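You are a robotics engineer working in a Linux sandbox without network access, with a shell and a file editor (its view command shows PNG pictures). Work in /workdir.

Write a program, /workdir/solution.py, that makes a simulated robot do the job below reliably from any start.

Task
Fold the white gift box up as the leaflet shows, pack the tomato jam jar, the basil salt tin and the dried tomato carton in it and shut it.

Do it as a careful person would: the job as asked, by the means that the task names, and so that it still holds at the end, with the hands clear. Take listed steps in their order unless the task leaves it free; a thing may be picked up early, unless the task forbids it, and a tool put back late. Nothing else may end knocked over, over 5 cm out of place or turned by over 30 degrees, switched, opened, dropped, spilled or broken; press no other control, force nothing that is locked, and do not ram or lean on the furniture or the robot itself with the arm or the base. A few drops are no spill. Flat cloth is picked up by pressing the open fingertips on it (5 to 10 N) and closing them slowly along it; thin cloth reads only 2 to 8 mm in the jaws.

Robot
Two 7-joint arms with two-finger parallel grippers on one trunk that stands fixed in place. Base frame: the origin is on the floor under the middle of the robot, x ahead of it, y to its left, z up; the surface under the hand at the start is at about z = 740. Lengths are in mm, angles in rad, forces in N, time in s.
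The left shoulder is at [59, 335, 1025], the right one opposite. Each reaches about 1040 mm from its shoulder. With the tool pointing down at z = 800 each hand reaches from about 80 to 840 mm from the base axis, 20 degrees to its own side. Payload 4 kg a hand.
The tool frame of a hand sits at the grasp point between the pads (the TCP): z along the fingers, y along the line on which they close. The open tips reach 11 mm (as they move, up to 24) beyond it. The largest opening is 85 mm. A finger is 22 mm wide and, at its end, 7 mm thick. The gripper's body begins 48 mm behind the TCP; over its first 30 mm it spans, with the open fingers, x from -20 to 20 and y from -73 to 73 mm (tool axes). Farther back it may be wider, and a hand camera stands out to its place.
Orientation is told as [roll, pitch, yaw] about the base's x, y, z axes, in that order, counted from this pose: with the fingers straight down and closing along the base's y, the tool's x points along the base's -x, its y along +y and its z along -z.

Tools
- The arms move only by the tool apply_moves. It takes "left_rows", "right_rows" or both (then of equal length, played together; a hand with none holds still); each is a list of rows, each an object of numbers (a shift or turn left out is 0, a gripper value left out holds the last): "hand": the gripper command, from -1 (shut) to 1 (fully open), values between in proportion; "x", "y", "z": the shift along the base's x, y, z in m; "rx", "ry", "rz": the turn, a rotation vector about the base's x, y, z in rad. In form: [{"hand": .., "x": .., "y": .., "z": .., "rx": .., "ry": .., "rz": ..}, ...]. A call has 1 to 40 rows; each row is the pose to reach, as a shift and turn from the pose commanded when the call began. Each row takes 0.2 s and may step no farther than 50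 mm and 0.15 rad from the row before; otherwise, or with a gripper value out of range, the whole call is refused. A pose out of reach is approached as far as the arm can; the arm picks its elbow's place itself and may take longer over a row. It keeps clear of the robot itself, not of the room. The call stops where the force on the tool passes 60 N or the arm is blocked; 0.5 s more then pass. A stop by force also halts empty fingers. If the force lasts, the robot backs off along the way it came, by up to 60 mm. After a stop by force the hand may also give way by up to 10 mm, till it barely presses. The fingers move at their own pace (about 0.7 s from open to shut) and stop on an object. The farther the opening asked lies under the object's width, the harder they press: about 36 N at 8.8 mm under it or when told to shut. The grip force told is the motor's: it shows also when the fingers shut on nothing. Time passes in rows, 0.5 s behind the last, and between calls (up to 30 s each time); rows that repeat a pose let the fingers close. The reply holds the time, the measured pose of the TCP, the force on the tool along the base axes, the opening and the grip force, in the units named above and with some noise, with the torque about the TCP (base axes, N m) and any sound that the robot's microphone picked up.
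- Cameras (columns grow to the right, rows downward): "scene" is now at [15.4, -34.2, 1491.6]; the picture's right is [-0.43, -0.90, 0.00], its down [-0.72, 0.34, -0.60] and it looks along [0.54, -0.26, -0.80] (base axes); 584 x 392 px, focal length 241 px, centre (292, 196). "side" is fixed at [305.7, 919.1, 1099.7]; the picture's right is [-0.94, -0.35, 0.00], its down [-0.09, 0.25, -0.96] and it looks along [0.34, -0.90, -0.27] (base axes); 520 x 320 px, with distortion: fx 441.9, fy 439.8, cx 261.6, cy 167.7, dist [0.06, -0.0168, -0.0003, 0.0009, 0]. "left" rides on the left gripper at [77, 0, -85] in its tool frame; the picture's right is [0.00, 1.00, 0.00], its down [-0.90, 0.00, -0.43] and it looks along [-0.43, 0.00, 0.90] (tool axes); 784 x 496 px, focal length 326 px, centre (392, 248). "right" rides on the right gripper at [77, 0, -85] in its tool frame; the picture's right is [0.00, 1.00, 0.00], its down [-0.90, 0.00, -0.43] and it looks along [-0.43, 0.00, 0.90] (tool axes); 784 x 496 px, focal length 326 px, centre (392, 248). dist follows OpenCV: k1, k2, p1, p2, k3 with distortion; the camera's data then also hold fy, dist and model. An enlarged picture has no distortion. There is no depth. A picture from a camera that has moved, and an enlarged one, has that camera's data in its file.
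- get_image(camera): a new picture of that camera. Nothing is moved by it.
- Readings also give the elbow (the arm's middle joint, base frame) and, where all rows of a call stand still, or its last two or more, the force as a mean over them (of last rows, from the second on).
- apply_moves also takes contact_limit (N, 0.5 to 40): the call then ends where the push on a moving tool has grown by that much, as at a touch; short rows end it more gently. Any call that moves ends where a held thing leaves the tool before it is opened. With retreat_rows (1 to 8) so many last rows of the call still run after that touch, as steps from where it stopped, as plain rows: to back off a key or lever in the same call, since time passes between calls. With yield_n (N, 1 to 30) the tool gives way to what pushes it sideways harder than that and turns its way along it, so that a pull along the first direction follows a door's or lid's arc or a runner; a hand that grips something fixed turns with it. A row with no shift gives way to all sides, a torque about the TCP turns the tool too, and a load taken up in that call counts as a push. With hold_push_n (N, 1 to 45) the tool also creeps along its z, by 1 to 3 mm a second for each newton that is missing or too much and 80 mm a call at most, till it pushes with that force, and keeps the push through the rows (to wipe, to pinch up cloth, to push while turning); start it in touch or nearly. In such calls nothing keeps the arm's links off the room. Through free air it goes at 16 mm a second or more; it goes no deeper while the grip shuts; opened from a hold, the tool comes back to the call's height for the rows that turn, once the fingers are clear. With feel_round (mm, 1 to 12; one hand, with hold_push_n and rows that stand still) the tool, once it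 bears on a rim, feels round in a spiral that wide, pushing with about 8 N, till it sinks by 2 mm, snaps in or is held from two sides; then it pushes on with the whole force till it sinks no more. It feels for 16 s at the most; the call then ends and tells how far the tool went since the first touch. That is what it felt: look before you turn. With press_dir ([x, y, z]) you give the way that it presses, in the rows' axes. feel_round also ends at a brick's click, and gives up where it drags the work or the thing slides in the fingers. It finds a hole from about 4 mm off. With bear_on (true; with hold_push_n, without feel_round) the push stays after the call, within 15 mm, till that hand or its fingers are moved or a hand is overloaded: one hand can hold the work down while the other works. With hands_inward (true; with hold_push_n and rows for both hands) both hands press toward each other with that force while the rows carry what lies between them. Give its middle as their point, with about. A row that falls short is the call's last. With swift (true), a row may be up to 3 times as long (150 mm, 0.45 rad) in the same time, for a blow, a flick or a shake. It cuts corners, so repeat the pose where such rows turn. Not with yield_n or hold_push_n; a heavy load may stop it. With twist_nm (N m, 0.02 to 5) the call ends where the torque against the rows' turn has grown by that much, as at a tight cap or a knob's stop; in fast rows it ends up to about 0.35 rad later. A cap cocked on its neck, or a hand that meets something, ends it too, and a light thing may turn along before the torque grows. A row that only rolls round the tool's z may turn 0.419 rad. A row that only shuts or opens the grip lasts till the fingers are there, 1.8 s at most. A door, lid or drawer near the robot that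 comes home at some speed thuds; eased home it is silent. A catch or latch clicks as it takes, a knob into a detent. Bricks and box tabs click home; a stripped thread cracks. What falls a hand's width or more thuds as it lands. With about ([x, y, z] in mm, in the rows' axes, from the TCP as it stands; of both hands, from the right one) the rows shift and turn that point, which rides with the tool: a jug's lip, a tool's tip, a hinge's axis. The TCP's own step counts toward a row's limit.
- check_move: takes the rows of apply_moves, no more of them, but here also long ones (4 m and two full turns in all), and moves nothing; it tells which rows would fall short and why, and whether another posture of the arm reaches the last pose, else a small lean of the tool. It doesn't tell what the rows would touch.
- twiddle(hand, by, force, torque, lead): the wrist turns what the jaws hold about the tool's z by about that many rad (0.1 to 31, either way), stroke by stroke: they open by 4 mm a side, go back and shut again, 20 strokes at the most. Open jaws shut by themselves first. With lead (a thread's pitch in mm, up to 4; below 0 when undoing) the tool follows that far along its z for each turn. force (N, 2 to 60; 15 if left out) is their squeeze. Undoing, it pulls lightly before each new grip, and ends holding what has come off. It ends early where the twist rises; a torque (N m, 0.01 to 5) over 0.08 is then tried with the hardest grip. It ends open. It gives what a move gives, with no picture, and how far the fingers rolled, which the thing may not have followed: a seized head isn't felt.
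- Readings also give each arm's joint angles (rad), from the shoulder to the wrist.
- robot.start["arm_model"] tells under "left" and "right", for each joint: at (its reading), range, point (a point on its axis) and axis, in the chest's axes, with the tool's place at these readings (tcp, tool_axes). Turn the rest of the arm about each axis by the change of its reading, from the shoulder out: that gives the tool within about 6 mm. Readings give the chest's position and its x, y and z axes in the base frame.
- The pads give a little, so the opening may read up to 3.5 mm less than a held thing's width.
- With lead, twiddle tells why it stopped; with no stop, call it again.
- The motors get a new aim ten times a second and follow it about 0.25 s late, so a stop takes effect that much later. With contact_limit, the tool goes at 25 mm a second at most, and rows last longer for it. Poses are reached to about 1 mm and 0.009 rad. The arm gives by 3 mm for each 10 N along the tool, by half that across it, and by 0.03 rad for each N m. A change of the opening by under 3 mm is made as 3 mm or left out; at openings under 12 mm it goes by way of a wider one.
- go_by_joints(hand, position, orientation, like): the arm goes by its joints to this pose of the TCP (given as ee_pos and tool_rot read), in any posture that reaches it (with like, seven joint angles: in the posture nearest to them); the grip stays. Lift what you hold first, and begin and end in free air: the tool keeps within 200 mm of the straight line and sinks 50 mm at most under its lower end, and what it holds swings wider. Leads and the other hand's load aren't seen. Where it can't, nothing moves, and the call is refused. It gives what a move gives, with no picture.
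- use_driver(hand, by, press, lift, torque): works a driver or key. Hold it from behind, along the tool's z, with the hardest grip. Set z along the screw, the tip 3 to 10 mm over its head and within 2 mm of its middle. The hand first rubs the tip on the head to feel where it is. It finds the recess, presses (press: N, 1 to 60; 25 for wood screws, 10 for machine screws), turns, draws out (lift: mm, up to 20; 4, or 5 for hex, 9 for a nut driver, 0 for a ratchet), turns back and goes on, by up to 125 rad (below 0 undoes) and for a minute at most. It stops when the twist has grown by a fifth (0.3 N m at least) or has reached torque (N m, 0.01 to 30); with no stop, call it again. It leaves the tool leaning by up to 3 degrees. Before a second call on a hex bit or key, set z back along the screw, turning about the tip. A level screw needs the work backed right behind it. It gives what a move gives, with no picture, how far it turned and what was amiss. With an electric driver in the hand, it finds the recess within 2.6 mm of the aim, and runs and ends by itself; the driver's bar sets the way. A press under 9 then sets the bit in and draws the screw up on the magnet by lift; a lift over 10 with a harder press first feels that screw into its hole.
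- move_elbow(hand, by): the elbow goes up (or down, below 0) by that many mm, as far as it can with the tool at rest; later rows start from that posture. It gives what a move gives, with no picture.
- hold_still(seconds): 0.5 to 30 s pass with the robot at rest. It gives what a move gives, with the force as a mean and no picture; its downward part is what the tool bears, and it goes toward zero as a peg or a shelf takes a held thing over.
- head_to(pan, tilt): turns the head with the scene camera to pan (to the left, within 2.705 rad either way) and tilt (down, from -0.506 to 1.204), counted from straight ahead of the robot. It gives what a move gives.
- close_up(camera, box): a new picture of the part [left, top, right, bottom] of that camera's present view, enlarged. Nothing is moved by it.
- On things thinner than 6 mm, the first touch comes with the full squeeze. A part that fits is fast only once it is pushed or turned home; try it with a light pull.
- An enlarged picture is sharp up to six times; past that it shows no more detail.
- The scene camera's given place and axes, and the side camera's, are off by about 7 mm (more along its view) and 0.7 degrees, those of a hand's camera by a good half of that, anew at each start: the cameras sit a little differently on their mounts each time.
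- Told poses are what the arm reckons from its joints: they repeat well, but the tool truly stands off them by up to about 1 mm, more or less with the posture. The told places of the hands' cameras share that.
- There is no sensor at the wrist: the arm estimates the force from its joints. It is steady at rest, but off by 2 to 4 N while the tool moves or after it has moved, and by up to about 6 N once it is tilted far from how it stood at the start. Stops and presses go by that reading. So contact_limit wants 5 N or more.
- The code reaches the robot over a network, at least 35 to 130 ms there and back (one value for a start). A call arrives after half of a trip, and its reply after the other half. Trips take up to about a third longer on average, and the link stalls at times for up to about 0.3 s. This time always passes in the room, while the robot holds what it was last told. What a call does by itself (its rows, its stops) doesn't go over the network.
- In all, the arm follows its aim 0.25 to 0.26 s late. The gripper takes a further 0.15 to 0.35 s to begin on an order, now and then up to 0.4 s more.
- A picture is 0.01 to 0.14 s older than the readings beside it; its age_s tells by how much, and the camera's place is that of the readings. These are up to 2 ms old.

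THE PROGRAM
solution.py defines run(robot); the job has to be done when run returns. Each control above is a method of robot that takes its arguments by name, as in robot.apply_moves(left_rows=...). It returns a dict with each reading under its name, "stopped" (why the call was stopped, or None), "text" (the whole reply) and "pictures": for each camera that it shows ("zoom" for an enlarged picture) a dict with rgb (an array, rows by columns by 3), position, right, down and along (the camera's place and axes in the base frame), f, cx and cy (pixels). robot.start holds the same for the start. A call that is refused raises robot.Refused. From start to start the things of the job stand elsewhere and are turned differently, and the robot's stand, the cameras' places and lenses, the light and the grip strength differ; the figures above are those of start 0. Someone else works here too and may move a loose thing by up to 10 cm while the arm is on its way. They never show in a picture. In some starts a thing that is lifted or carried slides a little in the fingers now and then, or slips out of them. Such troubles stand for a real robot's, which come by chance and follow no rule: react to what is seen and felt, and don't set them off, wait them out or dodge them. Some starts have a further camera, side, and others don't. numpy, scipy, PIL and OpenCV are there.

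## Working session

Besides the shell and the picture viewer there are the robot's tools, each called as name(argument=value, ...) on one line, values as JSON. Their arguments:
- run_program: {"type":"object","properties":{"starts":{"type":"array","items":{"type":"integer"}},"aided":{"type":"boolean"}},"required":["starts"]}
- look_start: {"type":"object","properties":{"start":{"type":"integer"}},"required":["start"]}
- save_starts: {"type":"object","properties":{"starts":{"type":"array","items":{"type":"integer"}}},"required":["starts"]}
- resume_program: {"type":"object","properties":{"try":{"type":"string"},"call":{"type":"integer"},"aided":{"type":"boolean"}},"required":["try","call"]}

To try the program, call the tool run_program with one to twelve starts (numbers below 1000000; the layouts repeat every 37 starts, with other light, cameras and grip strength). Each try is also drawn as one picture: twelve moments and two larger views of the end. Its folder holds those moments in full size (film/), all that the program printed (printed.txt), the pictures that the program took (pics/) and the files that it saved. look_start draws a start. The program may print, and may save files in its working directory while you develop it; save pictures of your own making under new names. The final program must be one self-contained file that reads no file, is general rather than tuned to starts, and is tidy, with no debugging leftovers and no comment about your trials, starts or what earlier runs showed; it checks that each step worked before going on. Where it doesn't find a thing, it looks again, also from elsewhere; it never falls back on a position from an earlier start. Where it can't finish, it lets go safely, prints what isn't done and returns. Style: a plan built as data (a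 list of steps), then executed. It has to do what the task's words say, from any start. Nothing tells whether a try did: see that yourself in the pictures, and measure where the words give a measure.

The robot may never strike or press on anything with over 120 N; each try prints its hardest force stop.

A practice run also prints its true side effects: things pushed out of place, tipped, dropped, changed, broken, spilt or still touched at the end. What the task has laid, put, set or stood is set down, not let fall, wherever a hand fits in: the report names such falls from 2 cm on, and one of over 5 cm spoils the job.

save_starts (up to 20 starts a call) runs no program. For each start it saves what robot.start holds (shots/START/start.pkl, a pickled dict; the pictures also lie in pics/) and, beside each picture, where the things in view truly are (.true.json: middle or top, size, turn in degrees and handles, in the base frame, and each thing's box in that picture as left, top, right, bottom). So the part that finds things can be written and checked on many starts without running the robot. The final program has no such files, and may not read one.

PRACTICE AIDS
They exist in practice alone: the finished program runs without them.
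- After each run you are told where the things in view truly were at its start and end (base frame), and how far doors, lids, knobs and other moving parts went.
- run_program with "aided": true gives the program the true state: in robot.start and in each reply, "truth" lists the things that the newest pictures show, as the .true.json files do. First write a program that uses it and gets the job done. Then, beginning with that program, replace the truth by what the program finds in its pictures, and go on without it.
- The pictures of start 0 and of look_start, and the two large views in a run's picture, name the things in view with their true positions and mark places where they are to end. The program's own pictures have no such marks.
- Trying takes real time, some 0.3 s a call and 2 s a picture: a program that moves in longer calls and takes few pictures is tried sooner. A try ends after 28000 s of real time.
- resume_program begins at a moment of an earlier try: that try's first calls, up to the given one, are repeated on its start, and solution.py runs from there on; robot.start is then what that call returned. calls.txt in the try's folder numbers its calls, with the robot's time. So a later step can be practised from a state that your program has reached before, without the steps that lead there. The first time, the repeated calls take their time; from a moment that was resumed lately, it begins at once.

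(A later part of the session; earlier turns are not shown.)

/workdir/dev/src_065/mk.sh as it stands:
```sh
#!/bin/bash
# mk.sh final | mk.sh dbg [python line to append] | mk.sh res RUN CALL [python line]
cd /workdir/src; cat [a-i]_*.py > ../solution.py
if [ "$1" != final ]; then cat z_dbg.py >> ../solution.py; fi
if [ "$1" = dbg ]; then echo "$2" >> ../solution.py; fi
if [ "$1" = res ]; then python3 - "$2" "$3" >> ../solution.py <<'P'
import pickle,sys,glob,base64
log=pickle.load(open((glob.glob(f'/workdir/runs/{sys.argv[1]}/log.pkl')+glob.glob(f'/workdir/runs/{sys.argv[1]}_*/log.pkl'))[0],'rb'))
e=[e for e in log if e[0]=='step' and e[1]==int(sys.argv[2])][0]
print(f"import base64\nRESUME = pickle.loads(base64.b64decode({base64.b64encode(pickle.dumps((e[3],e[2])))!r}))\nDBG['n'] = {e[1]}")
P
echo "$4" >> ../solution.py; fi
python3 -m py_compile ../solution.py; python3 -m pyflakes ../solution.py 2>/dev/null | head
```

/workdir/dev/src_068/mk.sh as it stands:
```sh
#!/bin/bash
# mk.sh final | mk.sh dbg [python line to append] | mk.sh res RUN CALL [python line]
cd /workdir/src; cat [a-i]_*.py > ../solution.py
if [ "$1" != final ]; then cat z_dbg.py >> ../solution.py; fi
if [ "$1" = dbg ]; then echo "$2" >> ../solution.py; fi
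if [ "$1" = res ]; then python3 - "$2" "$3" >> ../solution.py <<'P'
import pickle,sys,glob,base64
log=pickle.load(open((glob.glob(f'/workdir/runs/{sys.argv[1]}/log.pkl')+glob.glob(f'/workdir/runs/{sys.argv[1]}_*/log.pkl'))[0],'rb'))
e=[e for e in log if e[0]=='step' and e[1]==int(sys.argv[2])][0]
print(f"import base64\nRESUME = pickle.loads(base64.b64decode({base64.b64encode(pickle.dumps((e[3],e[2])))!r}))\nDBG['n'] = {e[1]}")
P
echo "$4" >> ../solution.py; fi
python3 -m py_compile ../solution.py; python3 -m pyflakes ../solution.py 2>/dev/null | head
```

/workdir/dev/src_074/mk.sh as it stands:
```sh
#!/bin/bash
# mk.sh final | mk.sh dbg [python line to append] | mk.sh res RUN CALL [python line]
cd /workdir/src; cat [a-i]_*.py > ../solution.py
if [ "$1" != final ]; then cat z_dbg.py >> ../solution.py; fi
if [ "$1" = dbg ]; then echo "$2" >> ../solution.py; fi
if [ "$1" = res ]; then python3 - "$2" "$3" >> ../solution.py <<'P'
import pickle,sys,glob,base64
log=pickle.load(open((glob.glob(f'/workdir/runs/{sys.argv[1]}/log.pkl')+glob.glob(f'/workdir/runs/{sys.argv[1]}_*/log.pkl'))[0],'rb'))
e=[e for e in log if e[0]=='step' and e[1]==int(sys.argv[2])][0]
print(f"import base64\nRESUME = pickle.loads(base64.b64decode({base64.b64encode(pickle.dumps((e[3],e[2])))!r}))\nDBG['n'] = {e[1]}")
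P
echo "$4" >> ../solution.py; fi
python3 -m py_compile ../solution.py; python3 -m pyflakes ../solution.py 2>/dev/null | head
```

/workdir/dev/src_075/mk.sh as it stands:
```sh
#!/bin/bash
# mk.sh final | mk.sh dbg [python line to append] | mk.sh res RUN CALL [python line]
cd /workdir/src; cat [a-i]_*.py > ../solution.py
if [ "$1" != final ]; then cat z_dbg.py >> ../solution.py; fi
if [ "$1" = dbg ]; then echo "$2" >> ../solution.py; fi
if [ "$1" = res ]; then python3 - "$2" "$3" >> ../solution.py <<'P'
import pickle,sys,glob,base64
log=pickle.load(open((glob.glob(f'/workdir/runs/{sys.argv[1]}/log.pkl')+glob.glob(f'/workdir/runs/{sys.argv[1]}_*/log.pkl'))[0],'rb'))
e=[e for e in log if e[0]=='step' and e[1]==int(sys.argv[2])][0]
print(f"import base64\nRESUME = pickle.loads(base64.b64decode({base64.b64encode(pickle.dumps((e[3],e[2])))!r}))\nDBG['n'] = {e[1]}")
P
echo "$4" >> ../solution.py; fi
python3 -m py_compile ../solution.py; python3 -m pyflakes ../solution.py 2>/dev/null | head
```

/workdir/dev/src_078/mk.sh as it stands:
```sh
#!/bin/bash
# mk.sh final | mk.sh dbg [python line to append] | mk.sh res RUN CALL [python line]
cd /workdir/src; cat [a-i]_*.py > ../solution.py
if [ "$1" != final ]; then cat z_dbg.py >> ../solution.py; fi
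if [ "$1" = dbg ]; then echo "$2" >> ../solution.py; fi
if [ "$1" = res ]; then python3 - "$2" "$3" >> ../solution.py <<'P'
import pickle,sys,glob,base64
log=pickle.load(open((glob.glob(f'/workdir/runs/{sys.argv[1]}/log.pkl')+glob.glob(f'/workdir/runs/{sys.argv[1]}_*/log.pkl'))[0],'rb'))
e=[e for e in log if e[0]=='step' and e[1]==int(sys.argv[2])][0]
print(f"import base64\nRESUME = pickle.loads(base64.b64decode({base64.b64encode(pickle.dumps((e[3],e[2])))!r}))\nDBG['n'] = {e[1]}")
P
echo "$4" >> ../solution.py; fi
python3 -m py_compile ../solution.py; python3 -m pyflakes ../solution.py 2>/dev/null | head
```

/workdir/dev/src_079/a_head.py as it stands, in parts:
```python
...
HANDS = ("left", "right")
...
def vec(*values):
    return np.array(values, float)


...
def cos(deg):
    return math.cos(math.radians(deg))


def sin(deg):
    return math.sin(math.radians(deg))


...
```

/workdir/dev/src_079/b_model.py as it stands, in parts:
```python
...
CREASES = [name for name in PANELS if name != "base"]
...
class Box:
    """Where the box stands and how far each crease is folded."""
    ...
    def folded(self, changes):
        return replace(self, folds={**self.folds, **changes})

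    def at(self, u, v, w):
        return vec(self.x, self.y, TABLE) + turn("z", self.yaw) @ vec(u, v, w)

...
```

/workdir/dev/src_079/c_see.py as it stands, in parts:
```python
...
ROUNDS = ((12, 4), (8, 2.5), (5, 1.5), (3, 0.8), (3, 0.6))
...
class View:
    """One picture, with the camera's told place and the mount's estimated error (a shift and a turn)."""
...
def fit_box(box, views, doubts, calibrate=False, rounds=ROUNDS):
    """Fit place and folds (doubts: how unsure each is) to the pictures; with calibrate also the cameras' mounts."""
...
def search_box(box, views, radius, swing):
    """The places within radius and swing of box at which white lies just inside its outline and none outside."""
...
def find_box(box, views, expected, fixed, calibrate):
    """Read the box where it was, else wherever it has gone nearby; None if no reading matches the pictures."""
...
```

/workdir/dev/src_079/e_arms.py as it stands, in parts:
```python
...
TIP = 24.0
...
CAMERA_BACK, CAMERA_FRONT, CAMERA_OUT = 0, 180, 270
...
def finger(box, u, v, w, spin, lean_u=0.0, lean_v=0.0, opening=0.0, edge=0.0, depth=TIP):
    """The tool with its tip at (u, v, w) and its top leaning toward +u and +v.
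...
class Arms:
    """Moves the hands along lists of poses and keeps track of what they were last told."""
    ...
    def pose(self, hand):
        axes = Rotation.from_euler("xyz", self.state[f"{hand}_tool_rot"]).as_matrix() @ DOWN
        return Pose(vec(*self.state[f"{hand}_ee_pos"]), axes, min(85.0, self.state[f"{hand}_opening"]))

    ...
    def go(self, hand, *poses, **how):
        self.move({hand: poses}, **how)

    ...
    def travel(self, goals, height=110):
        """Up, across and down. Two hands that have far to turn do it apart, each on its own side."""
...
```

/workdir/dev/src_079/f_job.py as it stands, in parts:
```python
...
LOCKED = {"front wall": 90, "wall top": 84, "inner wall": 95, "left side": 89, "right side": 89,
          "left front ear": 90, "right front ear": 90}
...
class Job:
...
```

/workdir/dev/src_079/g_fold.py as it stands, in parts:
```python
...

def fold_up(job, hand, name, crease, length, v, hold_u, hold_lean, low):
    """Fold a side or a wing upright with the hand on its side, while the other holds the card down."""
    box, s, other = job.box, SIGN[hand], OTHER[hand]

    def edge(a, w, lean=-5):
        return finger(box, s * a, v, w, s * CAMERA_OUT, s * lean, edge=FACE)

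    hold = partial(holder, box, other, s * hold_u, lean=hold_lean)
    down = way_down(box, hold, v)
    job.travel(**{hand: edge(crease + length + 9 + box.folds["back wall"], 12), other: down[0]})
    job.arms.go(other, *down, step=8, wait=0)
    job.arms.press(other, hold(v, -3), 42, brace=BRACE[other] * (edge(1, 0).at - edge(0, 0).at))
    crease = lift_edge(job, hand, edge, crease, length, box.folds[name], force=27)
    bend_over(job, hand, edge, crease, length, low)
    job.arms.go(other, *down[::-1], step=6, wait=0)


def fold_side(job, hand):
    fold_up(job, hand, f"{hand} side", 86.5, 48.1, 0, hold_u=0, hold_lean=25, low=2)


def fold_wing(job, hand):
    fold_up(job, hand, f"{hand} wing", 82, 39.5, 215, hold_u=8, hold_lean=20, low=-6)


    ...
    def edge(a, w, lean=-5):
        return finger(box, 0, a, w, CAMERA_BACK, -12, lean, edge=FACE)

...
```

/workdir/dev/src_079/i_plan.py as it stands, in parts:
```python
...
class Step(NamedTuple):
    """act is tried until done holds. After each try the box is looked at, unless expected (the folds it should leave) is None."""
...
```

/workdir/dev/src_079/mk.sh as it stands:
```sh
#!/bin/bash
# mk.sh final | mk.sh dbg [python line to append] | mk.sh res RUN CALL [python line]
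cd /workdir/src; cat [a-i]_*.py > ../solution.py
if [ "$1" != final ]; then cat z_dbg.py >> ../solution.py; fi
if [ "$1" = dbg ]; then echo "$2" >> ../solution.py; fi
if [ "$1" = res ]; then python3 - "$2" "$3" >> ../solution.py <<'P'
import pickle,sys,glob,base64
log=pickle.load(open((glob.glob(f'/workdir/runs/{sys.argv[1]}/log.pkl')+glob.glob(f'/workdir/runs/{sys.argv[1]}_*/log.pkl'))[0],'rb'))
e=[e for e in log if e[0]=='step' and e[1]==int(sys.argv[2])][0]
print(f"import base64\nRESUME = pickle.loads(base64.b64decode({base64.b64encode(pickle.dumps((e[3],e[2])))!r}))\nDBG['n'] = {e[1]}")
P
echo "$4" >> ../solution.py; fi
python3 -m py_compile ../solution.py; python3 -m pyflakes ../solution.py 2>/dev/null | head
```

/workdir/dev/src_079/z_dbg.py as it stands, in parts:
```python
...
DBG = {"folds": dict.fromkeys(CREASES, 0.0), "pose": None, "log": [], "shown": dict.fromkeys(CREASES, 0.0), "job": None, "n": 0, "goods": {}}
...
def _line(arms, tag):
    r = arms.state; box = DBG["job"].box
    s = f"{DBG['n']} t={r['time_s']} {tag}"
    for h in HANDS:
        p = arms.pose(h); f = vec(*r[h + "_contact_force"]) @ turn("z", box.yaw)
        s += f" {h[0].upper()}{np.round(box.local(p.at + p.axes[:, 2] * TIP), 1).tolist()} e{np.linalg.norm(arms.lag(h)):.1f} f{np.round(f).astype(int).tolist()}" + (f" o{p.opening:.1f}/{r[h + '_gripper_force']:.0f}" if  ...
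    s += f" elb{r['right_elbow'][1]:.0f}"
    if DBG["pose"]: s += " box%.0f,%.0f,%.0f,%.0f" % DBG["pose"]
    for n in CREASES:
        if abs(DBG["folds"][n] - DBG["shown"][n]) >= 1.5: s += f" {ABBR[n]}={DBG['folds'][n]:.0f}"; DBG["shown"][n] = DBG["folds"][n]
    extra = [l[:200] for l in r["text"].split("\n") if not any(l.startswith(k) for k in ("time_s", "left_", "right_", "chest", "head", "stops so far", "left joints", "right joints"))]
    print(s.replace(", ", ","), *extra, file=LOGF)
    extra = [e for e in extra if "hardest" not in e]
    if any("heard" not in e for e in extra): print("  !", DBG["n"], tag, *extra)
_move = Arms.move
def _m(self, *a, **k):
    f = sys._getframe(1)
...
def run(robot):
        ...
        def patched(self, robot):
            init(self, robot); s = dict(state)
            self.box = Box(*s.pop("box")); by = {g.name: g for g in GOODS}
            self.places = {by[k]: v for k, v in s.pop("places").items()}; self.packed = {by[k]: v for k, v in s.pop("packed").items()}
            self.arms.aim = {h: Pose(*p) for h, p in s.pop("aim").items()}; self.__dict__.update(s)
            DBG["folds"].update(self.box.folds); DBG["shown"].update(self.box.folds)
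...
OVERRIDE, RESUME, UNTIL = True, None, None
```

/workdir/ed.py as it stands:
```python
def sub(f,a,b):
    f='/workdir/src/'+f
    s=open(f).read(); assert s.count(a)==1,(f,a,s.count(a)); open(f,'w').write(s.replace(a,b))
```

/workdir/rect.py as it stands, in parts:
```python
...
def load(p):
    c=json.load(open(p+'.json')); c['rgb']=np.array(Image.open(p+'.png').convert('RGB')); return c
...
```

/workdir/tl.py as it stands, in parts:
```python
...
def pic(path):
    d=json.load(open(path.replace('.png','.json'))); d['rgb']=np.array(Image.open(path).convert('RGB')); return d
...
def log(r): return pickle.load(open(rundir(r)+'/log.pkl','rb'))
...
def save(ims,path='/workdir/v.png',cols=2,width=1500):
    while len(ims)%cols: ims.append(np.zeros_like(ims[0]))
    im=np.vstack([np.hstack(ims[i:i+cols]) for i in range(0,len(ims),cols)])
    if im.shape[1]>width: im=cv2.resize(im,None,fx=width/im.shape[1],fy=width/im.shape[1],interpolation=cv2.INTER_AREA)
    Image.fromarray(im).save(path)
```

View /workdir/v.png

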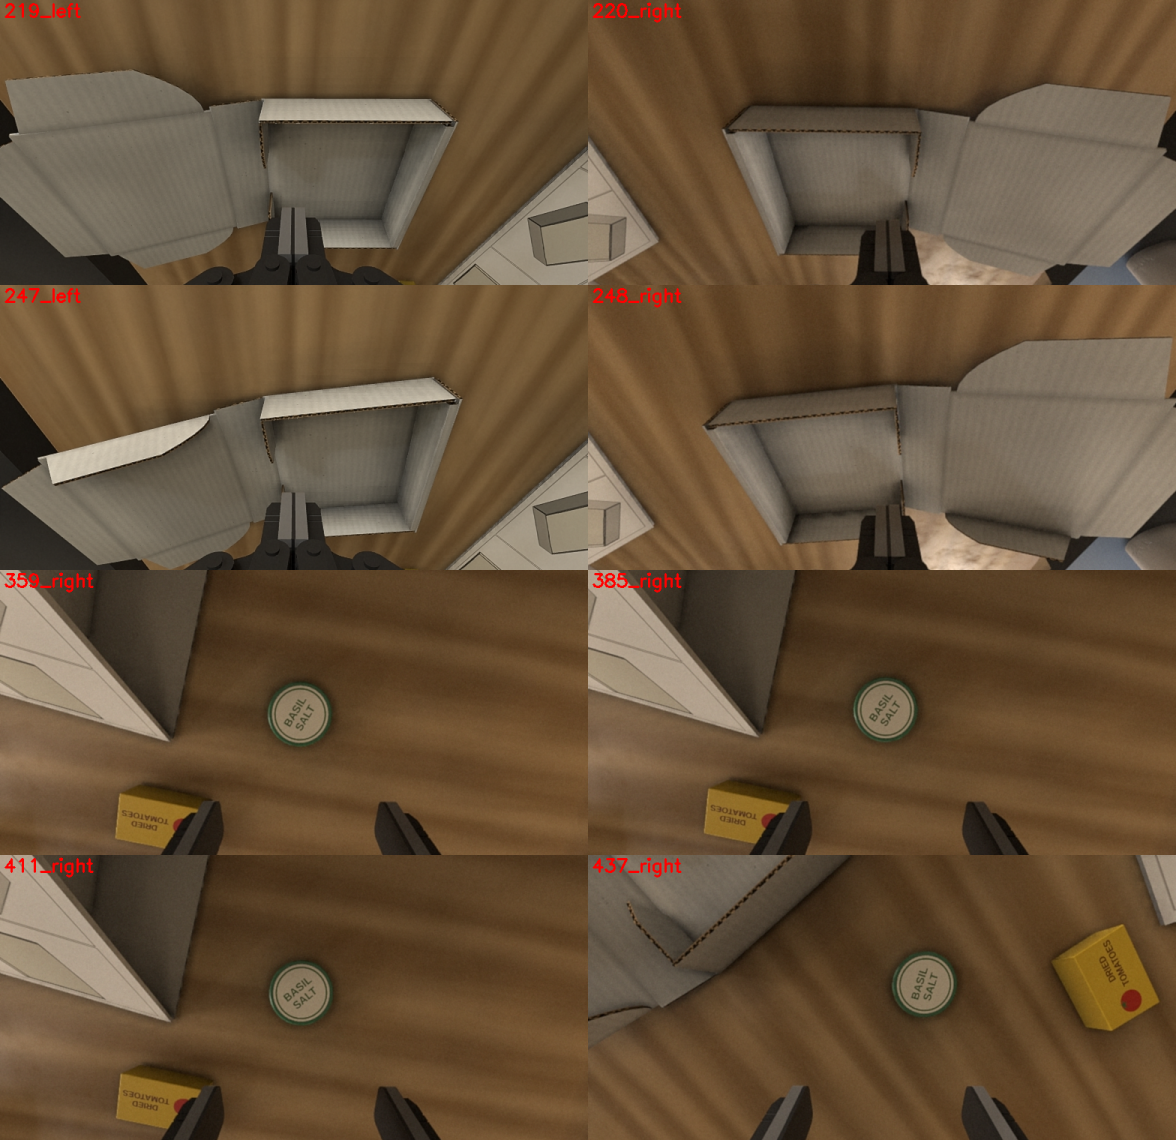

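```bash
cd /workdir; for r in 2223 2228 2232 2238 2242; do awk '/== crease the left wing/{p=1} /== crease the flap/{p=0} p' runs/074_start$r/moves.txt | grep -B1 -A0 "bend_over" | grep -v "^--" | cut -d' ' -f3-11 | awk 'NR%3!=0' | cut -c1-130; echo; done; grep -l "other arm" runs/*/moves.txt runs/*/printed.txt 2>/dev/null | tr '\n' ' '
```

```text
lift_edge:841 L[107.8,214.6,24.1] e2.0 f[4,1,3] R[8.9,214.4,5.7] e23.7 f[-16,9,41] elb-50 box615,171,90,20
bend_over:850 L[68.6,213.7,5.3] e12.3 f[14,4,30] R[10.0,213.7,6.1] e23.7 f[-21,10,34] elb-59 box615,171,90,20
lift_edge:841 L[-8.0,213.9,5.7] e18.0 f[16,7,43] R[-124.9,214.1,25.9] e18.7 f[-27,4,15] elb-20 box615,171,90,21
bend_over:850 L[-8.0,213.9,6.1] e18.4 f[20,7,43] R[-66.2,212.8,5.3] e12.0 f[-16,2,22] elb-26 box615,171,90,21

lift_edge:841 L[108.2,215.5,23.9] e1.6 f[6,-1,3] R[7.8,215.0,5.7] e25.1 f[-20,10,46] elb-62 box565,169,90,20
bend_over:850 L[67.5,213.9,5.5] e11.9 f[16,3,28] R[9.4,214.1,6.4] e25.3 f[-20,8,45] elb-73 box565,169,90,20
lift_edge:841 L[-8.1,215.0,5.5] e15.0 f[17,3,47] R[-122.7,214.5,25.3] e18.8 f[-28,2,14] elb-33 box565,169,90,21
bend_over:850 L[-8.1,215.0,6.0] e15.6 f[22,5,39] R[-65.0,212.4,5.5] e12.7 f[-18,3,22] elb-38 box565,169,90,21

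lift_edge:841 L[108.4,215.5,24.5] e1.0 f[5,1,3] R[7.7,215.1,5.7] e24.4 f[-20,7,44] elb-75 box566,170,89,20
bend_over:850 L[68.4,214.2,5.2] e12.1 f[20,3,30] R[10.9,213.8,6.2] e24.2 f[-22,5,42] elb-87 box566,170,89,20
lift_edge:841 L[-8.2,215.6,5.5] e15.2 f[16,4,49] R[-124.7,215.5,22.9] e19.7 f[-31,4,12] elb-45 box566,170,89,21
bend_over:850 L[-8.2,215.6,5.9] e15.7 f[20,4,43] R[-65.9,214.1,5.4] e12.4 f[-16,5,24] elb-49 box566,170,89,21

lift_edge:841 L[109.7,215.3,24.8] e2.8 f[5,-1,3] R[9.4,215.3,5.7] e21.8 f[-18,9,41] elb-71 box564,171,90,19
bend_over:850 L[69.0,213.8,5.1] e12.3 f[16,2,25] R[12.3,214.3,6.3] e21.9 f[-19,7,38] elb-85 box564,171,90,19
lift_edge:841 L[-7.6,215.1,5.3] e14.5 f[17,4,48] R[-126.1,214.4,22.5] e20.1 f[-33,2,12] elb-42 box565,171,90,20
bend_over:850 L[-7.5,215.0,5.7] e15.1 f[20,4,41] R[-66.0,213.7,5.3] e12.1 f[-20,2,25] elb-48 box565,171,90,20

lift_edge:841 L[113.8,215.5,33.1] e12.1 f[25,2,27] R[9.3,214.6,5.2] e24.3 f[-19,6,42] elb-63 box566,172,90,20
bend_over:850 L[65.1,213.2,5.5] e12.2 f[19,1,24] R[9.7,214.4,5.6] e24.4 f[-24,7,40] elb-78 box566,172,90,20
lift_edge:841 L[-8.1,215.1,5.4] e14.9 f[18,5,44] R[-126.7,214.4,24.9] e18.4 f[-30,3,15] elb-35 box566,172,90,21
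bend_over:850 L[-8.3,215.0,5.9] e15.3 f[20,7,40] R[-68.0,214.2,5.1] e11.6 f[-16,5,21] elb-38 box566,172,90,21

runs/032_start4/printed.txt runs/035_start4/printed.txt runs/045_start4/printed.txt runs/079_start6018/printed.txt 
```

```bash
cd /workdir; grep -h -B1 "other arm" runs/032_start4/printed.txt runs/035_start4/printed.txt runs/045_start4/printed.txt | cut -c1-230; cat > t16.py <<'E'
from tl import *
D='runs/079_start6018/pics/'
mounts={c:np.zeros(6) for c in (*HANDS,'scene')}
def V(*ns): return [View(h,pic(glob.glob(D+f'{n+k:03d}_*.png')[0]),mounts[h]) for n in ns for k,h in enumerate(HANDS)]
box=search_box(Box(485,175,90),V(33),60,20)[0]
box=fit_box(box,V(33),{},calibrate=True)
box=fit_box(box,V(37,41,45),{},calibrate=True,rounds=ROUNDS[:1]+ROUNDS)
x,y,_=json.load(open(D+'219_left.json'))['position']
b=Box(x+55,y-181,90).folded({**LOCKED,'left back ear':92,'right back ear':92})
b=find_box(search_box(b,V(200),40,8)[0],V(200),{},LOCKED,False); print(b.x,b.y,b.yaw)
b=find_box(b.folded({'back wall':16}),V(219),{'back wall':16,'lid':0},LOCKED,False); print(b.x,b.y,b.yaw,b.folds['back wall'],b.folds['lid'])
b2=find_box(b,V(247),{'left wing':92},LOCKED,False); print(b2.x,b2.y,b2.yaw,b2.folds['left wing'])
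state=dict(mounts=mounts,found=True,calibrated=True,locked=True,lane=170.,table_edge=round((b.x-345)/25)*25,box=(b.x,b.y,b.yaw,b.folds),
  places={'tomato jam jar':vec(429,-239,0),'basil salt tin':vec(826,-232,0),'dried tomato carton':vec(718,-126,85)},packed={},aim={})
pickle.dump([('step',183,'fold the back wall',state)],open('runs/079_start6018/log.pkl','wb'))
E
python3 t16.py
cd src; cat > x_exp.py <<'E'
OVERRIDE=False; UNTIL="crease the left wing"
_init0 = Job.__init__
def bend_over(job, hand, edge, crease, length, low):
    a = job.arms
    def path(*points):
        return [edge(crease + a * length / 48, w * length / 48 if w > 0 else w, 0) for a, w in points]
    print("felt", crease, a.state["right_joint angles"], a.state["right_elbow"], a.state["left_joint angles"], a.state["left_elbow"])
    try:
        for p in path((8, 31), (-3, 34), (-19, 30), (-31, 18), (-35, low)): a.go(hand, p, step=5, wait=1)
    finally:
        job.robot.get_image(camera="side"); job.robot.get_image(camera="scene")
    a.go(hand, *path((-31, 25), (-7, 38), (24, 38)), step=8)
E
sed -i 's/self.arms.aim = {h: Pose(\*p) for h, p in s.pop("aim").items()}/self.arms.aim.update({h: Pose(*p) for h, p in s.pop("aim").items()} or {h: p._replace(opening=0) for h, p in self.arms.aim.items()})/' z_dbg.py
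./mk.sh res 079_start6018 183 "$(cat x_exp.py)"
```

```text
[80] t=146.9 Ltip=[1.6,-79.5,57.0] e=17.7 f=[0,0,4] Rtip=[6.4,-38.7,56.8] e=0.0 f=[0,3,6] box=[496.0,190.0,741.0],79.0,0 LFE=119 RFE=120 FW=94 IW=70 stops so far: 1, the hardest at 63 N stopped in row 2 (right hand): the force on 
[-76] t=151.1 Ltip=[4.0,-86.2,60.0] e=24.3 f=[0,0,2] Rtip=[14.5,-53.7,54.9] e=0.0 f=[-1,4,6] box=[511.0,198.0,741.0],76.0,0 LS=81 RS=82 LFE=112 RFE=107 FW=92 WT=18 IW=75 stops so far: 2, the hardest at 63 N stopped in row 18 (righ
--
    raise Stuck([l for l in self.last["text"].splitlines() if "out of reach" in l][0])
<run_path>.Stuck: right hand out of reach, approached as far as the arm can: row 12 (row 12: the arm would meet the other arm; short by 8.0 mm and 0.0 rad)
--
    raise Stuck([l for l in self.last["text"].splitlines() if "out of reach" in l][0])
<run_path>.Stuck: right hand out of reach, approached as far as the arm can: row 9 (row 9: the arm would meet the other arm; short by 7.0 mm and 0.017 rad)
569.4629178459641 170.77044098407046 90.05491005969563
563.9423368707502 172.13418107058112 89.81395621334993 18.828148361656506 -0.9730136620416635
567.9896150619113 173.93122811074724 96.39100406561192 99.83326122011883
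```

resume_program(try="runs/079_start6018", call=181, aided=true)

```text
start 6018: the program ran to its end; ended at 437 s after 34 calls; force stops 1, the hardest at 63 N; side effects: none; picture: runs/080_start6018/film.png
truly, at the start (base frame, mm): white gift box middle [555.0, 107.0, 741.0], turned 134.0 degrees; tomato jam jar middle [429.0, -239.0, 759.0], turned 97.0 degrees; white gift box inside top [554.0, 106.0, 743.0], turned 134.0 degrees; basil salt tin middle [826.0, -232.0, 753.0], turned -23.0 degrees; dried tomato carton middle [718.0, -126.0, 753.0], turned 85.0 degrees; white gift box right side middle [479.0, 187.0, 741.0], turned to 0.0 degrees (shut 90.0, open 0.0); white gift box front wall middle [632.0, 180.0, 741.0], turned to -0.0 degrees (shut 90.0, open 0.0); white gift box right front ear middle [557.0, 261.0, 741.0], turned to -0.0 degrees (shut 90.0, open 0.0); white gift box right back ear middle [403.0, 114.0, 741.0], turned to 0.0 degrees (shut 90.0, open 0.0); white gift box back wall middle [479.0, 34.0, 741.0], turned to -0.0 degrees (shut 90.0, open 0.0); white gift box wall top middle [652.0, 199.0, 741.0], turned to -0.0 degrees (shut 90.0, open 0.0); white gift box inner wall middle [671.0, 218.0, 741.0], turned to 0.0 degrees (shut 90.0, open 0.0); white gift box left side middle [632.0, 27.0, 741.0], turned to 0.0 degrees (shut 90.0, open 0.0); white gift box left front ear middle [709.0, 102.0, 741.0], turned to -0.0 degrees (shut 90.0, open 0.0); white gift box left back ear middle [556.0, -45.0, 741.0], turned to 0.0 degrees (shut 90.0, open 0.0); white gift box left lid wing middle [474.0, -110.0, 741.0], turned to 0.0 degrees (shut 90.0, open 0.0)
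truly, at the end (base frame, mm): white gift box middle [569.0, 175.0, 741.0], turned 97.0 degrees; tomato jam jar middle [429.0, -239.0, 759.0], turned 97.0 degrees; white gift box inside top [567.0, 174.0, 743.0], turned 97.0 degrees; basil salt tin middle [826.0, -232.0, 753.0], turned -23.0 degrees; dried tomato carton middle [718.0, -126.0, 753.0], turned 85.0 degrees; white gift box left back ear middle [498.0, 106.0, 766.0], turned to 89.3 degrees (shut 90.0, open 0.0); white gift box right back ear middle [483.0, 225.0, 766.0], turned to 89.0 degrees (shut 90.0, open 0.0); white gift box right side middle [558.0, 261.0, 766.0], turned to 89.1 degrees (shut 90.0, open 0.0); white gift box left side middle [579.0, 89.0, 766.0], turned to 89.7 degrees (shut 90.0, open 0.0); white gift box right lid wing middle [365.0, 230.0, 801.0], turned to 98.2 degrees (shut 90.0, open 0.0); white gift box back wall middle [465.0, 162.0, 750.0], turned to 20.2 degrees (shut 90.0, open 0.0); white gift box left lid wing middle [380.0, 51.0, 784.0], turned to 0.2 degrees (shut 90.0, open 0.0); white gift box lid middle [371.0, 151.0, 783.0], turned to -1.1 degrees (shut 90.0, open 0.0); white gift box wall top middle [647.0, 184.0, 790.0], turned to 86.9 degrees (shut 90.0, open 0.0); white gift box inner wall middle [643.0, 183.0, 766.0], turned to 92.3 degrees (shut 90.0, open 0.0); white gift box front wall middle [650.0, 184.0, 766.0], turned to 89.4 degrees (shut 90.0, open 0.0)
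truly, parts that move: white gift box right side turns from 90 (shut) to 0 (open) degrees: 0 at the start, 0 to 160.8 on the way, 89.1 at the end; white gift box front wall turns from 90 (shut) to 0 (open) degrees: -0 at the start, -0 to 90.6 on the way, 89.4 at the end; white gift box right front ear turns from 90 (shut) to 0 (open) degrees: -0 at the start, -76.2 to 168 on the way, 89.6 at the end; white gift box right back ear turns from 90 (shut) to 0 (open) degrees: 0 at the start, -76.2 to 172 on the way, 89 at the end; white gift box back wall turns from 90 (shut) to 0 (open) degrees: -0 at the start, -2.3 to 86.1 on the way, 20.2 at the end; white gift box wall top turns from 90 (shut) to 0 (open) degrees: -0 at the start, -0 to 89.6 on the way, 86.9 at the end; white gift box inner wall turns from 90 (shut) to 0 (open) degrees: 0 at the start, 0 to 128.2 on the way, 92.3 at the end; white gift box left side turns from 90 (shut) to 0 (open) degrees: 0 at the start, 0 to 156.5 on the way, 89.7 at the end
felt 80.74382131547038 [1.159, 0.834, 0.349, 1.703, -0.983, 0.552, -1.698] [191.0, -44.8, 1305.9] [0.456, 0.478, 0.265, 2.323, -0.044, 0.38, -1.758] [238.0, 249.1, 1398.0]
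  ! 209 bend_over:1465 stopped in row 6 (right hand): the force on the tool passed its limit at 63 N (the readings are from after the stop) (hand on the other arm); the commanded pose is now the measured one
crease the left wing: stopped in row 6 (right hand): the force on the tool passed its limit at 63 N (the readings are from after the stop) (hand on the other arm); the commanded pose is now the measured one
The box is folded, packed and shut.
```

```bash
cd /workdir; cut -d' ' -f1,3-12 runs/080_start6018/moves.txt | cut -c1-150 | sed -n '2,6p;19,30p'; python3 - <<'E'
import glob,cv2,numpy as np
from PIL import Image
P=sorted(glob.glob('/workdir/runs/080_start6018/pics/*_s*.png')); print(P)
ims=[cv2.resize(np.array(Image.open(p).convert('RGB')),(760,490),interpolation=cv2.INTER_CUBIC) for p in P[-2:]]
Image.fromarray(np.hstack(ims)).save('/workdir/v.png')
E
```

```text
184 fold_up:858 L[160.6,214.9,13.2] e0.4 f[-1,0,1] R[7.1,207.2,54.6] e1.2 f[-1,0,1] elb-61 box564,171,90,0 WT=87
185 fold_up:859 L[160.7,215.2,12.9] e0.4 f[-1,0,1] R[6.9,214.1,11.9] e1.4 f[0,3,2] elb-48 box563,171,90,16
186 press:583 L[160.5,215.3,13.0] e0.3 f[-2,0,1] R[8.0,214.7,6.4] e9.4 f[-6,4,16] elb-47 box563,171,90,19
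187 press:589 L[160.2,215.7,13.4] e0.8 f[-2,0,1] R[8.1,214.7,6.0] e26.9 f[-20,11,47] elb-46 box563,171,90,19
188 lift_edge:824 L[143.2,215.2,0.9] e4.3 f[7,2,11] R[8.1,214.6,6.0] e26.9 f[-22,11,48] elb-45 box563,171,90,19
201 lift_edge:836 L[123.7,215.3,25.8] e15.1 f[33,1,19] R[8.1,214.6,5.9] e26.8 f[-22,11,48] elb-45 box563,171,90,19 LW=38
202 lift_edge:836 L[121.9,215.5,28.3] e15.4 f[32,2,22] R[8.1,214.6,5.9] e26.8 f[-22,11,48] elb-45 box563,171,90,19 LW=43
203 lift_edge:836 L[119.6,215.4,30.3] e15.1 f[29,3,25] R[8.1,214.5,5.9] e26.8 f[-22,11,48] elb-45 box563,171,90,19 LW=47
204 lift_edge:836 L[116.6,215.4,33.0] e15.0 f[28,2,29] R[8.1,214.5,5.9] e26.8 f[-22,11,48] elb-45 box563,171,90,19 LW=53
205 bend_over:1465 L[99.2,215.6,26.2] e1.1 f[3,0,2] R[8.1,214.5,6.0] e26.9 f[-22,11,48] elb-45 box563,171,90,19 LW=82
206 bend_over:1465 L[91.2,215.3,26.9] e2.0 f[5,0,-3] R[8.1,214.5,6.0] e26.9 f[-22,11,48] elb-45 box563,171,90,19 LW=95
207 bend_over:1465 L[78.4,215.5,24.7] e2.1 f[4,0,0] R[8.1,214.5,6.0] e26.9 f[-22,11,48] elb-45 box563,171,90,19 LW=124
208 bend_over:1465 L[68.8,215.4,19.1] e5.3 f[10,2,9] R[8.1,214.5,6.1] e26.8 f[-26,12,48] elb-51 box563,172,90,19 LW=145
209 bend_over:1465 L[66.6,213.2,5.9] e0.0 f[-1,3,4] R[8.5,212.7,7.1] e0.0 f[-2,1,3] elb-57 box563,172,90,19 LW=172
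212 back_off:632 L[66.6,213.2,5.9] e0.1 f[-2,2,2] R[9.2,212.5,6.9] e0.6 f[-2,2,4] elb-57 box563,172,90,19
213 back_off:632 L[66.6,213.2,5.9] e0.1 f[-2,2,2] R[9.2,212.5,6.9] e0.6 f[-2,2,4] elb-57 box563,172,90,19
214 back_off:632 L[69.0,213.1,55.2] e1.2 f[-1,1,0] R[-9.5,213.6,52.2] e1.6 f[1,0,2] elb-82 box569,175,97,1 LW=99
['/workdir/runs/080_start6018/pics/247_side.png', '/workdir/runs/080_start6018/pics/248_scene.png']
```

View /workdir/v.png

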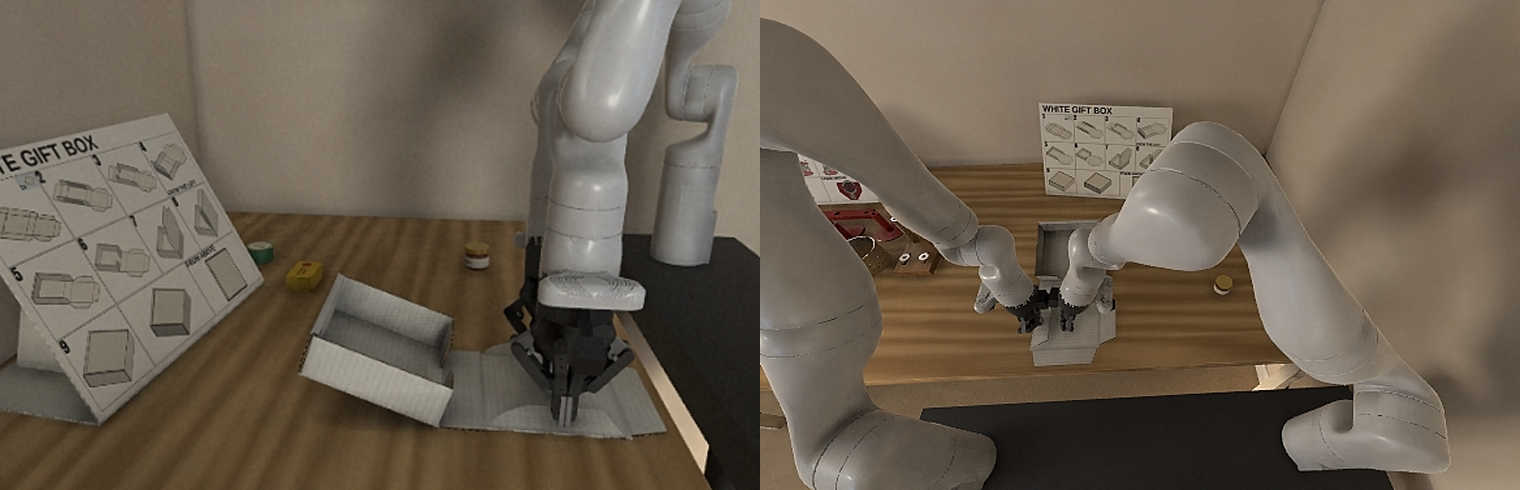

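```bash
cd /workdir
cd src; cat > x_exp.py <<'E'
OVERRIDE=False
def shots(job):
    spot = Box(470, 380, 90)
    for spin in (CAMERA_FRONT, 90):
        job.travel(left=finger(spot, 0, 0, 130, spin))
        p = job.arms.pose("left"); print("POSE", p.at.tolist(), p.axes.tolist())
        job.robot.close_up(camera="side", box=[190, 40, 370, 280])
    job.done_ = True
PLAN = PLAN[:[s.name for s in PLAN].index("fold the back wall") + 1] + [Step("shots", shots, lambda job: hasattr(job, "done_"), None, 1)]
E
./mk.sh res 079_start6018 183 "$(cat x_exp.py)"
```

```text
(no output)
```

resume_program(try="runs/079_start6018", call=181)

```text
start 6018: the program ran to its end; ended at 405 s after 4 calls; force stops 0; side effects: none; picture: runs/081_start6018/film.png
truly, at the start (base frame, mm): white gift box middle [555.0, 107.0, 741.0], turned 134.0 degrees; tomato jam jar middle [429.0, -239.0, 759.0], turned 97.0 degrees; white gift box inside top [554.0, 106.0, 743.0], turned 134.0 degrees; basil salt tin middle [826.0, -232.0, 753.0], turned -23.0 degrees; dried tomato carton middle [718.0, -126.0, 753.0], turned 85.0 degrees; white gift box right side middle [479.0, 187.0, 741.0], turned to 0.0 degrees (shut 90.0, open 0.0); white gift box front wall middle [632.0, 180.0, 741.0], turned to -0.0 degrees (shut 90.0, open 0.0); white gift box right front ear middle [557.0, 261.0, 741.0], turned to -0.0 degrees (shut 90.0, open 0.0); white gift box right back ear middle [403.0, 114.0, 741.0], turned to 0.0 degrees (shut 90.0, open 0.0); white gift box back wall middle [479.0, 34.0, 741.0], turned to -0.0 degrees (shut 90.0, open 0.0); white gift box wall top middle [652.0, 199.0, 741.0], turned to -0.0 degrees (shut 90.0, open 0.0); white gift box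 inner wall middle [671.0, 218.0, 741.0], turned to 0.0 degrees (shut 90.0, open 0.0); white gift box left side middle [632.0, 27.0, 741.0], turned to 0.0 degrees (shut 90.0, open 0.0); white gift box left front ear middle [709.0, 102.0, 741.0], turned to -0.0 degrees (shut 90.0, open 0.0); white gift box left back ear middle [556.0, -45.0, 741.0], turned to 0.0 degrees (shut 90.0, open 0.0); white gift box left lid wing middle [474.0, -110.0, 741.0], turned to 0.0 degrees (shut 90.0, open 0.0)
truly, at the end (base frame, mm): white gift box middle [564.0, 171.0, 741.0], turned 90.0 degrees; tomato jam jar middle [429.0, -239.0, 759.0], turned 97.0 degrees; white gift box inside top [562.0, 171.0, 743.0], turned 90.0 degrees; basil salt tin middle [826.0, -232.0, 753.0], turned -23.0 degrees; dried tomato carton middle [718.0, -126.0, 753.0], turned 85.0 degrees; white gift box left back ear middle [485.0, 112.0, 766.0], turned to 89.3 degrees (shut 90.0, open 0.0); white gift box left side middle [563.0, 85.0, 766.0], turned to 89.7 degrees (shut 90.0, open 0.0); white gift box right lid wing middle [361.0, 273.0, 781.0], turned to 0.1 degrees (shut 90.0, open 0.0); white gift box back wall middle [459.0, 172.0, 749.0], turned to 18.7 degrees (shut 90.0, open 0.0); white gift box right back ear middle [485.0, 232.0, 766.0], turned to 89.1 degrees (shut 90.0, open 0.0); white gift box wall top middle [642.0, 171.0, 790.0], turned to 86.9 degrees (shut 90.0, open 0.0); white gift box right side middle [564.0, 258.0, 766.0], turned to 89.1 degrees (shut 90.0, open 0.0); white gift box left lid wing middle [360.0, 72.0, 782.0], turned to 0.1 degrees (shut 90.0, open 0.0); white gift box inner wall middle [639.0, 171.0, 766.0], turned to 92.3 degrees (shut 90.0, open 0.0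); white gift box front wall middle [646.0, 171.0, 766.0], turned to 89.4 degrees (shut 90.0, open 0.0); white gift box lid middle [364.0, 172.0, 781.0], turned to -0.8 degrees (shut 90.0, open 0.0)
truly, parts that move: white gift box right side turns from 90 (shut) to 0 (open) degrees: 0 at the start, 0 to 89.1 on the way, 89.1 at the end; white gift box front wall turns from 90 (shut) to 0 (open) degrees: -0 at the start, -0 to 89.4 on the way, 89.4 at the end; white gift box right front ear turns from 90 (shut) to 0 (open) degrees: -0 at the start, -0 to -0 on the way, -0 at the end; white gift box right back ear turns from 90 (shut) to 0 (open) degrees: 0 at the start, 0 to 89.1 on the way, 89.1 at the end; white gift box back wall turns from 90 (shut) to 0 (open) degrees: -0 at the start, -0 to 18.7 on the way, 18.7 at the end; white gift box wall top turns from 90 (shut) to 0 (open) degrees: -0 at the start, -0 to 86.9 on the way, 86.9 at the end; white gift box inner wall turns from 90 (shut) to 0 (open) degrees: 0 at the start, 0 to 92.3 on the way, 92.3 at the end; white gift box left side turns from 90 (shut) to 0 (open) degrees: 0 at the start, 0 to 89.7 on the way, 89.7 at the end
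POSE [470.1, 380.1, 893.6] [[0.9999987317275395, -0.001592649731182057, 3.185303709436859e-06], [-0.0015926529164868282, -0.9999967317307427, 0.0019999961301237035], [0.0, -0.0019999986666669333, -0.9999980000006667]]
POSE [470.1, 380.4, 893.7] [[-0.0017963177453751977, -0.9999983866054568, -5.388969403043566e-06], [-0.9999938866160921, 0.0017963258288353212, -0.002999990659825656], [0.002999995500002025, -2.168404344971009e-19, -0.999995500003375]]
The box is folded, packed and shut.
```

```bash
cd /workdir
python3 - <<'E'
import glob,cv2,json,numpy as np
from PIL import Image
P=sorted(glob.glob('/workdir/runs/081_start6018/pics/*zoom*.png'))[-2:]; print(P)
ims=[]
for p,ax in zip(P,(np.array([1.,0,0]),np.array([1.,0,0]))):
    d=json.load(open(p.replace('.png','.json'))); im=np.array(Image.open(p).convert('RGB'))
    im=np.clip(255*(im/255.)**0.55,0,255).astype(np.uint8)
    A=np.array([d['right'],d['down'],d['along']])
    # rectify onto the plane through the tool axis, 2 px per mm
    xs,hs=np.meshgrid(np.arange(-110,110,.5),np.arange(250,-20,-.5))
    pts=np.array([470.1,380.2,893.6-24])+xs[...,None]*ax+hs[...,None]*np.array([0,0,1.])
    c=(pts-d['position'])@A.T; r=cv2.remap(im,(d['cx']+d['f']*c[...,0]/c[...,2]).astype('f'),(d['cy']+d['f']*c[...,1]/c[...,2]).astype('f'),cv2.INTER_LINEAR)
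    for x in range(-100,101,20): cv2.line(r,((x+110)*2,0),((x+110)*2,8),(255,0,0)); cv2.putText(r,str(x),((x+110)*2-12,20),0,.35,(255,0,0)); r[::6,(x+110)*2]=(255,0,0)
    for h in range(0,250,20): cv2.putText(r,str(h),(0,(250-h)*2),0,.35,(255,0,0)); r[(250-h)*2,::6]=(255,0,0)
    ims.append(r)
Image.fromarray(np.hstack(ims)).save('/workdir/v.png')
E
```

```text
['/workdir/runs/081_start6018/pics/221_zoom.png', '/workdir/runs/081_start6018/pics/223_zoom.png']
```

View /workdir/v.png

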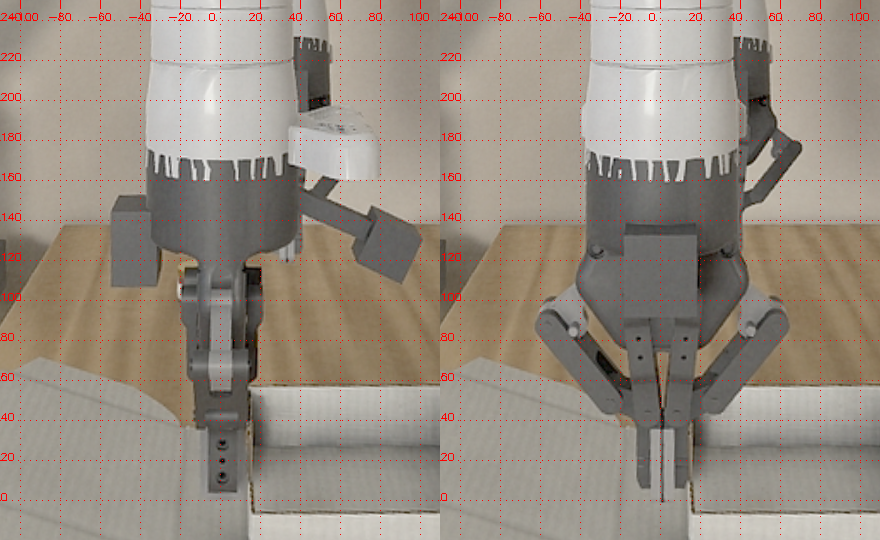

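```bash
cd /workdir; PYTHONPATH=/workdir python3 - <<'E'
from ed import sub
sub('g_fold.py','def fold_up(job, hand, name, crease, length, v, hold_u, hold_lean, low):','def fold_up(job, hand, name, crease, length, v, low):')
sub('g_fold.py','hold = partial(holder, box, other, s * hold_u, lean=hold_lean)','hold = partial(holder, box, other, 0, lean=25)')
sub('g_fold.py','48.1, 0, hold_u=0, hold_lean=25, low=2)','48.1, v=0, low=2)')
sub('g_fold.py','39.5, 215, hold_u=8, hold_lean=20, low=-6)','39.5, v=215, low=-6)')
sub('z_dbg.py','''_move = Arms.move
''','''_BOX = [((-11, -9, 0), (11, 9, 40)), ((-20, -40, 40), (20, 40, 70)), ((-20, -65, 70), (20, 65, 105)), ((-20, -45, 105), (20, 45, 125)),
        ((-55, -18, 104), (-30, 18, 148)), ((60, -22, 100), (102, 22, 148)), ((35, -43, 158), (80, 43, 196))]
_CYL = [(38, 122, 262), (48, 262, 380)]
def _pts():
    P = [np.stack(np.meshgrid(*[np.linspace(a, b, max(2, int((b - a) / 9) + 1)) for a, b in zip(lo, hi)]), -1).reshape(-1, 3) for lo, hi in _BOX]
    P += [vec(*[(r * cos(a), r * sin(a), h) for a in range(0, 360, 15) for h in np.linspace(lo, hi, 12)]) for r, lo, hi in _CYL]
    return np.vstack(P)
_P = _pts()
def _gap(a, b):
    if np.linalg.norm(a.at - b.at) > 330: return 99
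    def one(a, b):
        q = (a.at + (_P * (1, 1, -1) + (0, 0, TIP)) @ a.axes.T - b.at) @ b.axes; q[:, 2] = TIP - q[:, 2]; best = 99
        for lo, hi in _BOX:
            d = np.maximum(lo - q, q - hi); best = min(best, (np.linalg.norm(np.maximum(d, 0), axis=1) + np.minimum(d.max(1), 0)).min())
        for r, lo, hi in _CYL:
            d = np.c_[np.hypot(q[:, 0], q[:, 1]) - r, np.maximum(lo - q[:, 2], q[:, 2] - hi)]
            best = min(best, (np.linalg.norm(np.maximum(d, 0), axis=1) + np.minimum(d.max(1), 0)).min())
        return best
    return min(one(a, b), one(b, a))
_rows = Arms.rows
def _r(self, paths, step, swing):
    rows = _rows(self, paths, step, swing); n = max(map(len, rows.values()))
    DBG["gap"] = min(_gap(*[rows[h][i] if h in rows else self.pose(h) for h in HANDS]) for i in range(n))
    return rows
Arms.rows = _r
_move = Arms.move
''')
sub('z_dbg.py','''    s += f" elb{''','''    s += f" gap{DBG.get('gap', 99):.0f}/{_gap(*map(arms.pose, HANDS)):.0f}"
    s += f" elb{''')
sub('z_dbg.py','''    for n in CREASES:
        if abs(DBG["folds"][n] - DBG["shown"][n])''','''    if arms.pose("right").opening > 30: s += " z" + ",".join(f"{g[2]:.0f}" for g in DBG["goods"].values())
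    for n in CREASES:
        if abs(DBG["folds"][n] - DBG["shown"][n])''')
E
cd src; ./mk.sh dbg 'OVERRIDE=False'
```

```text
(no output)
```

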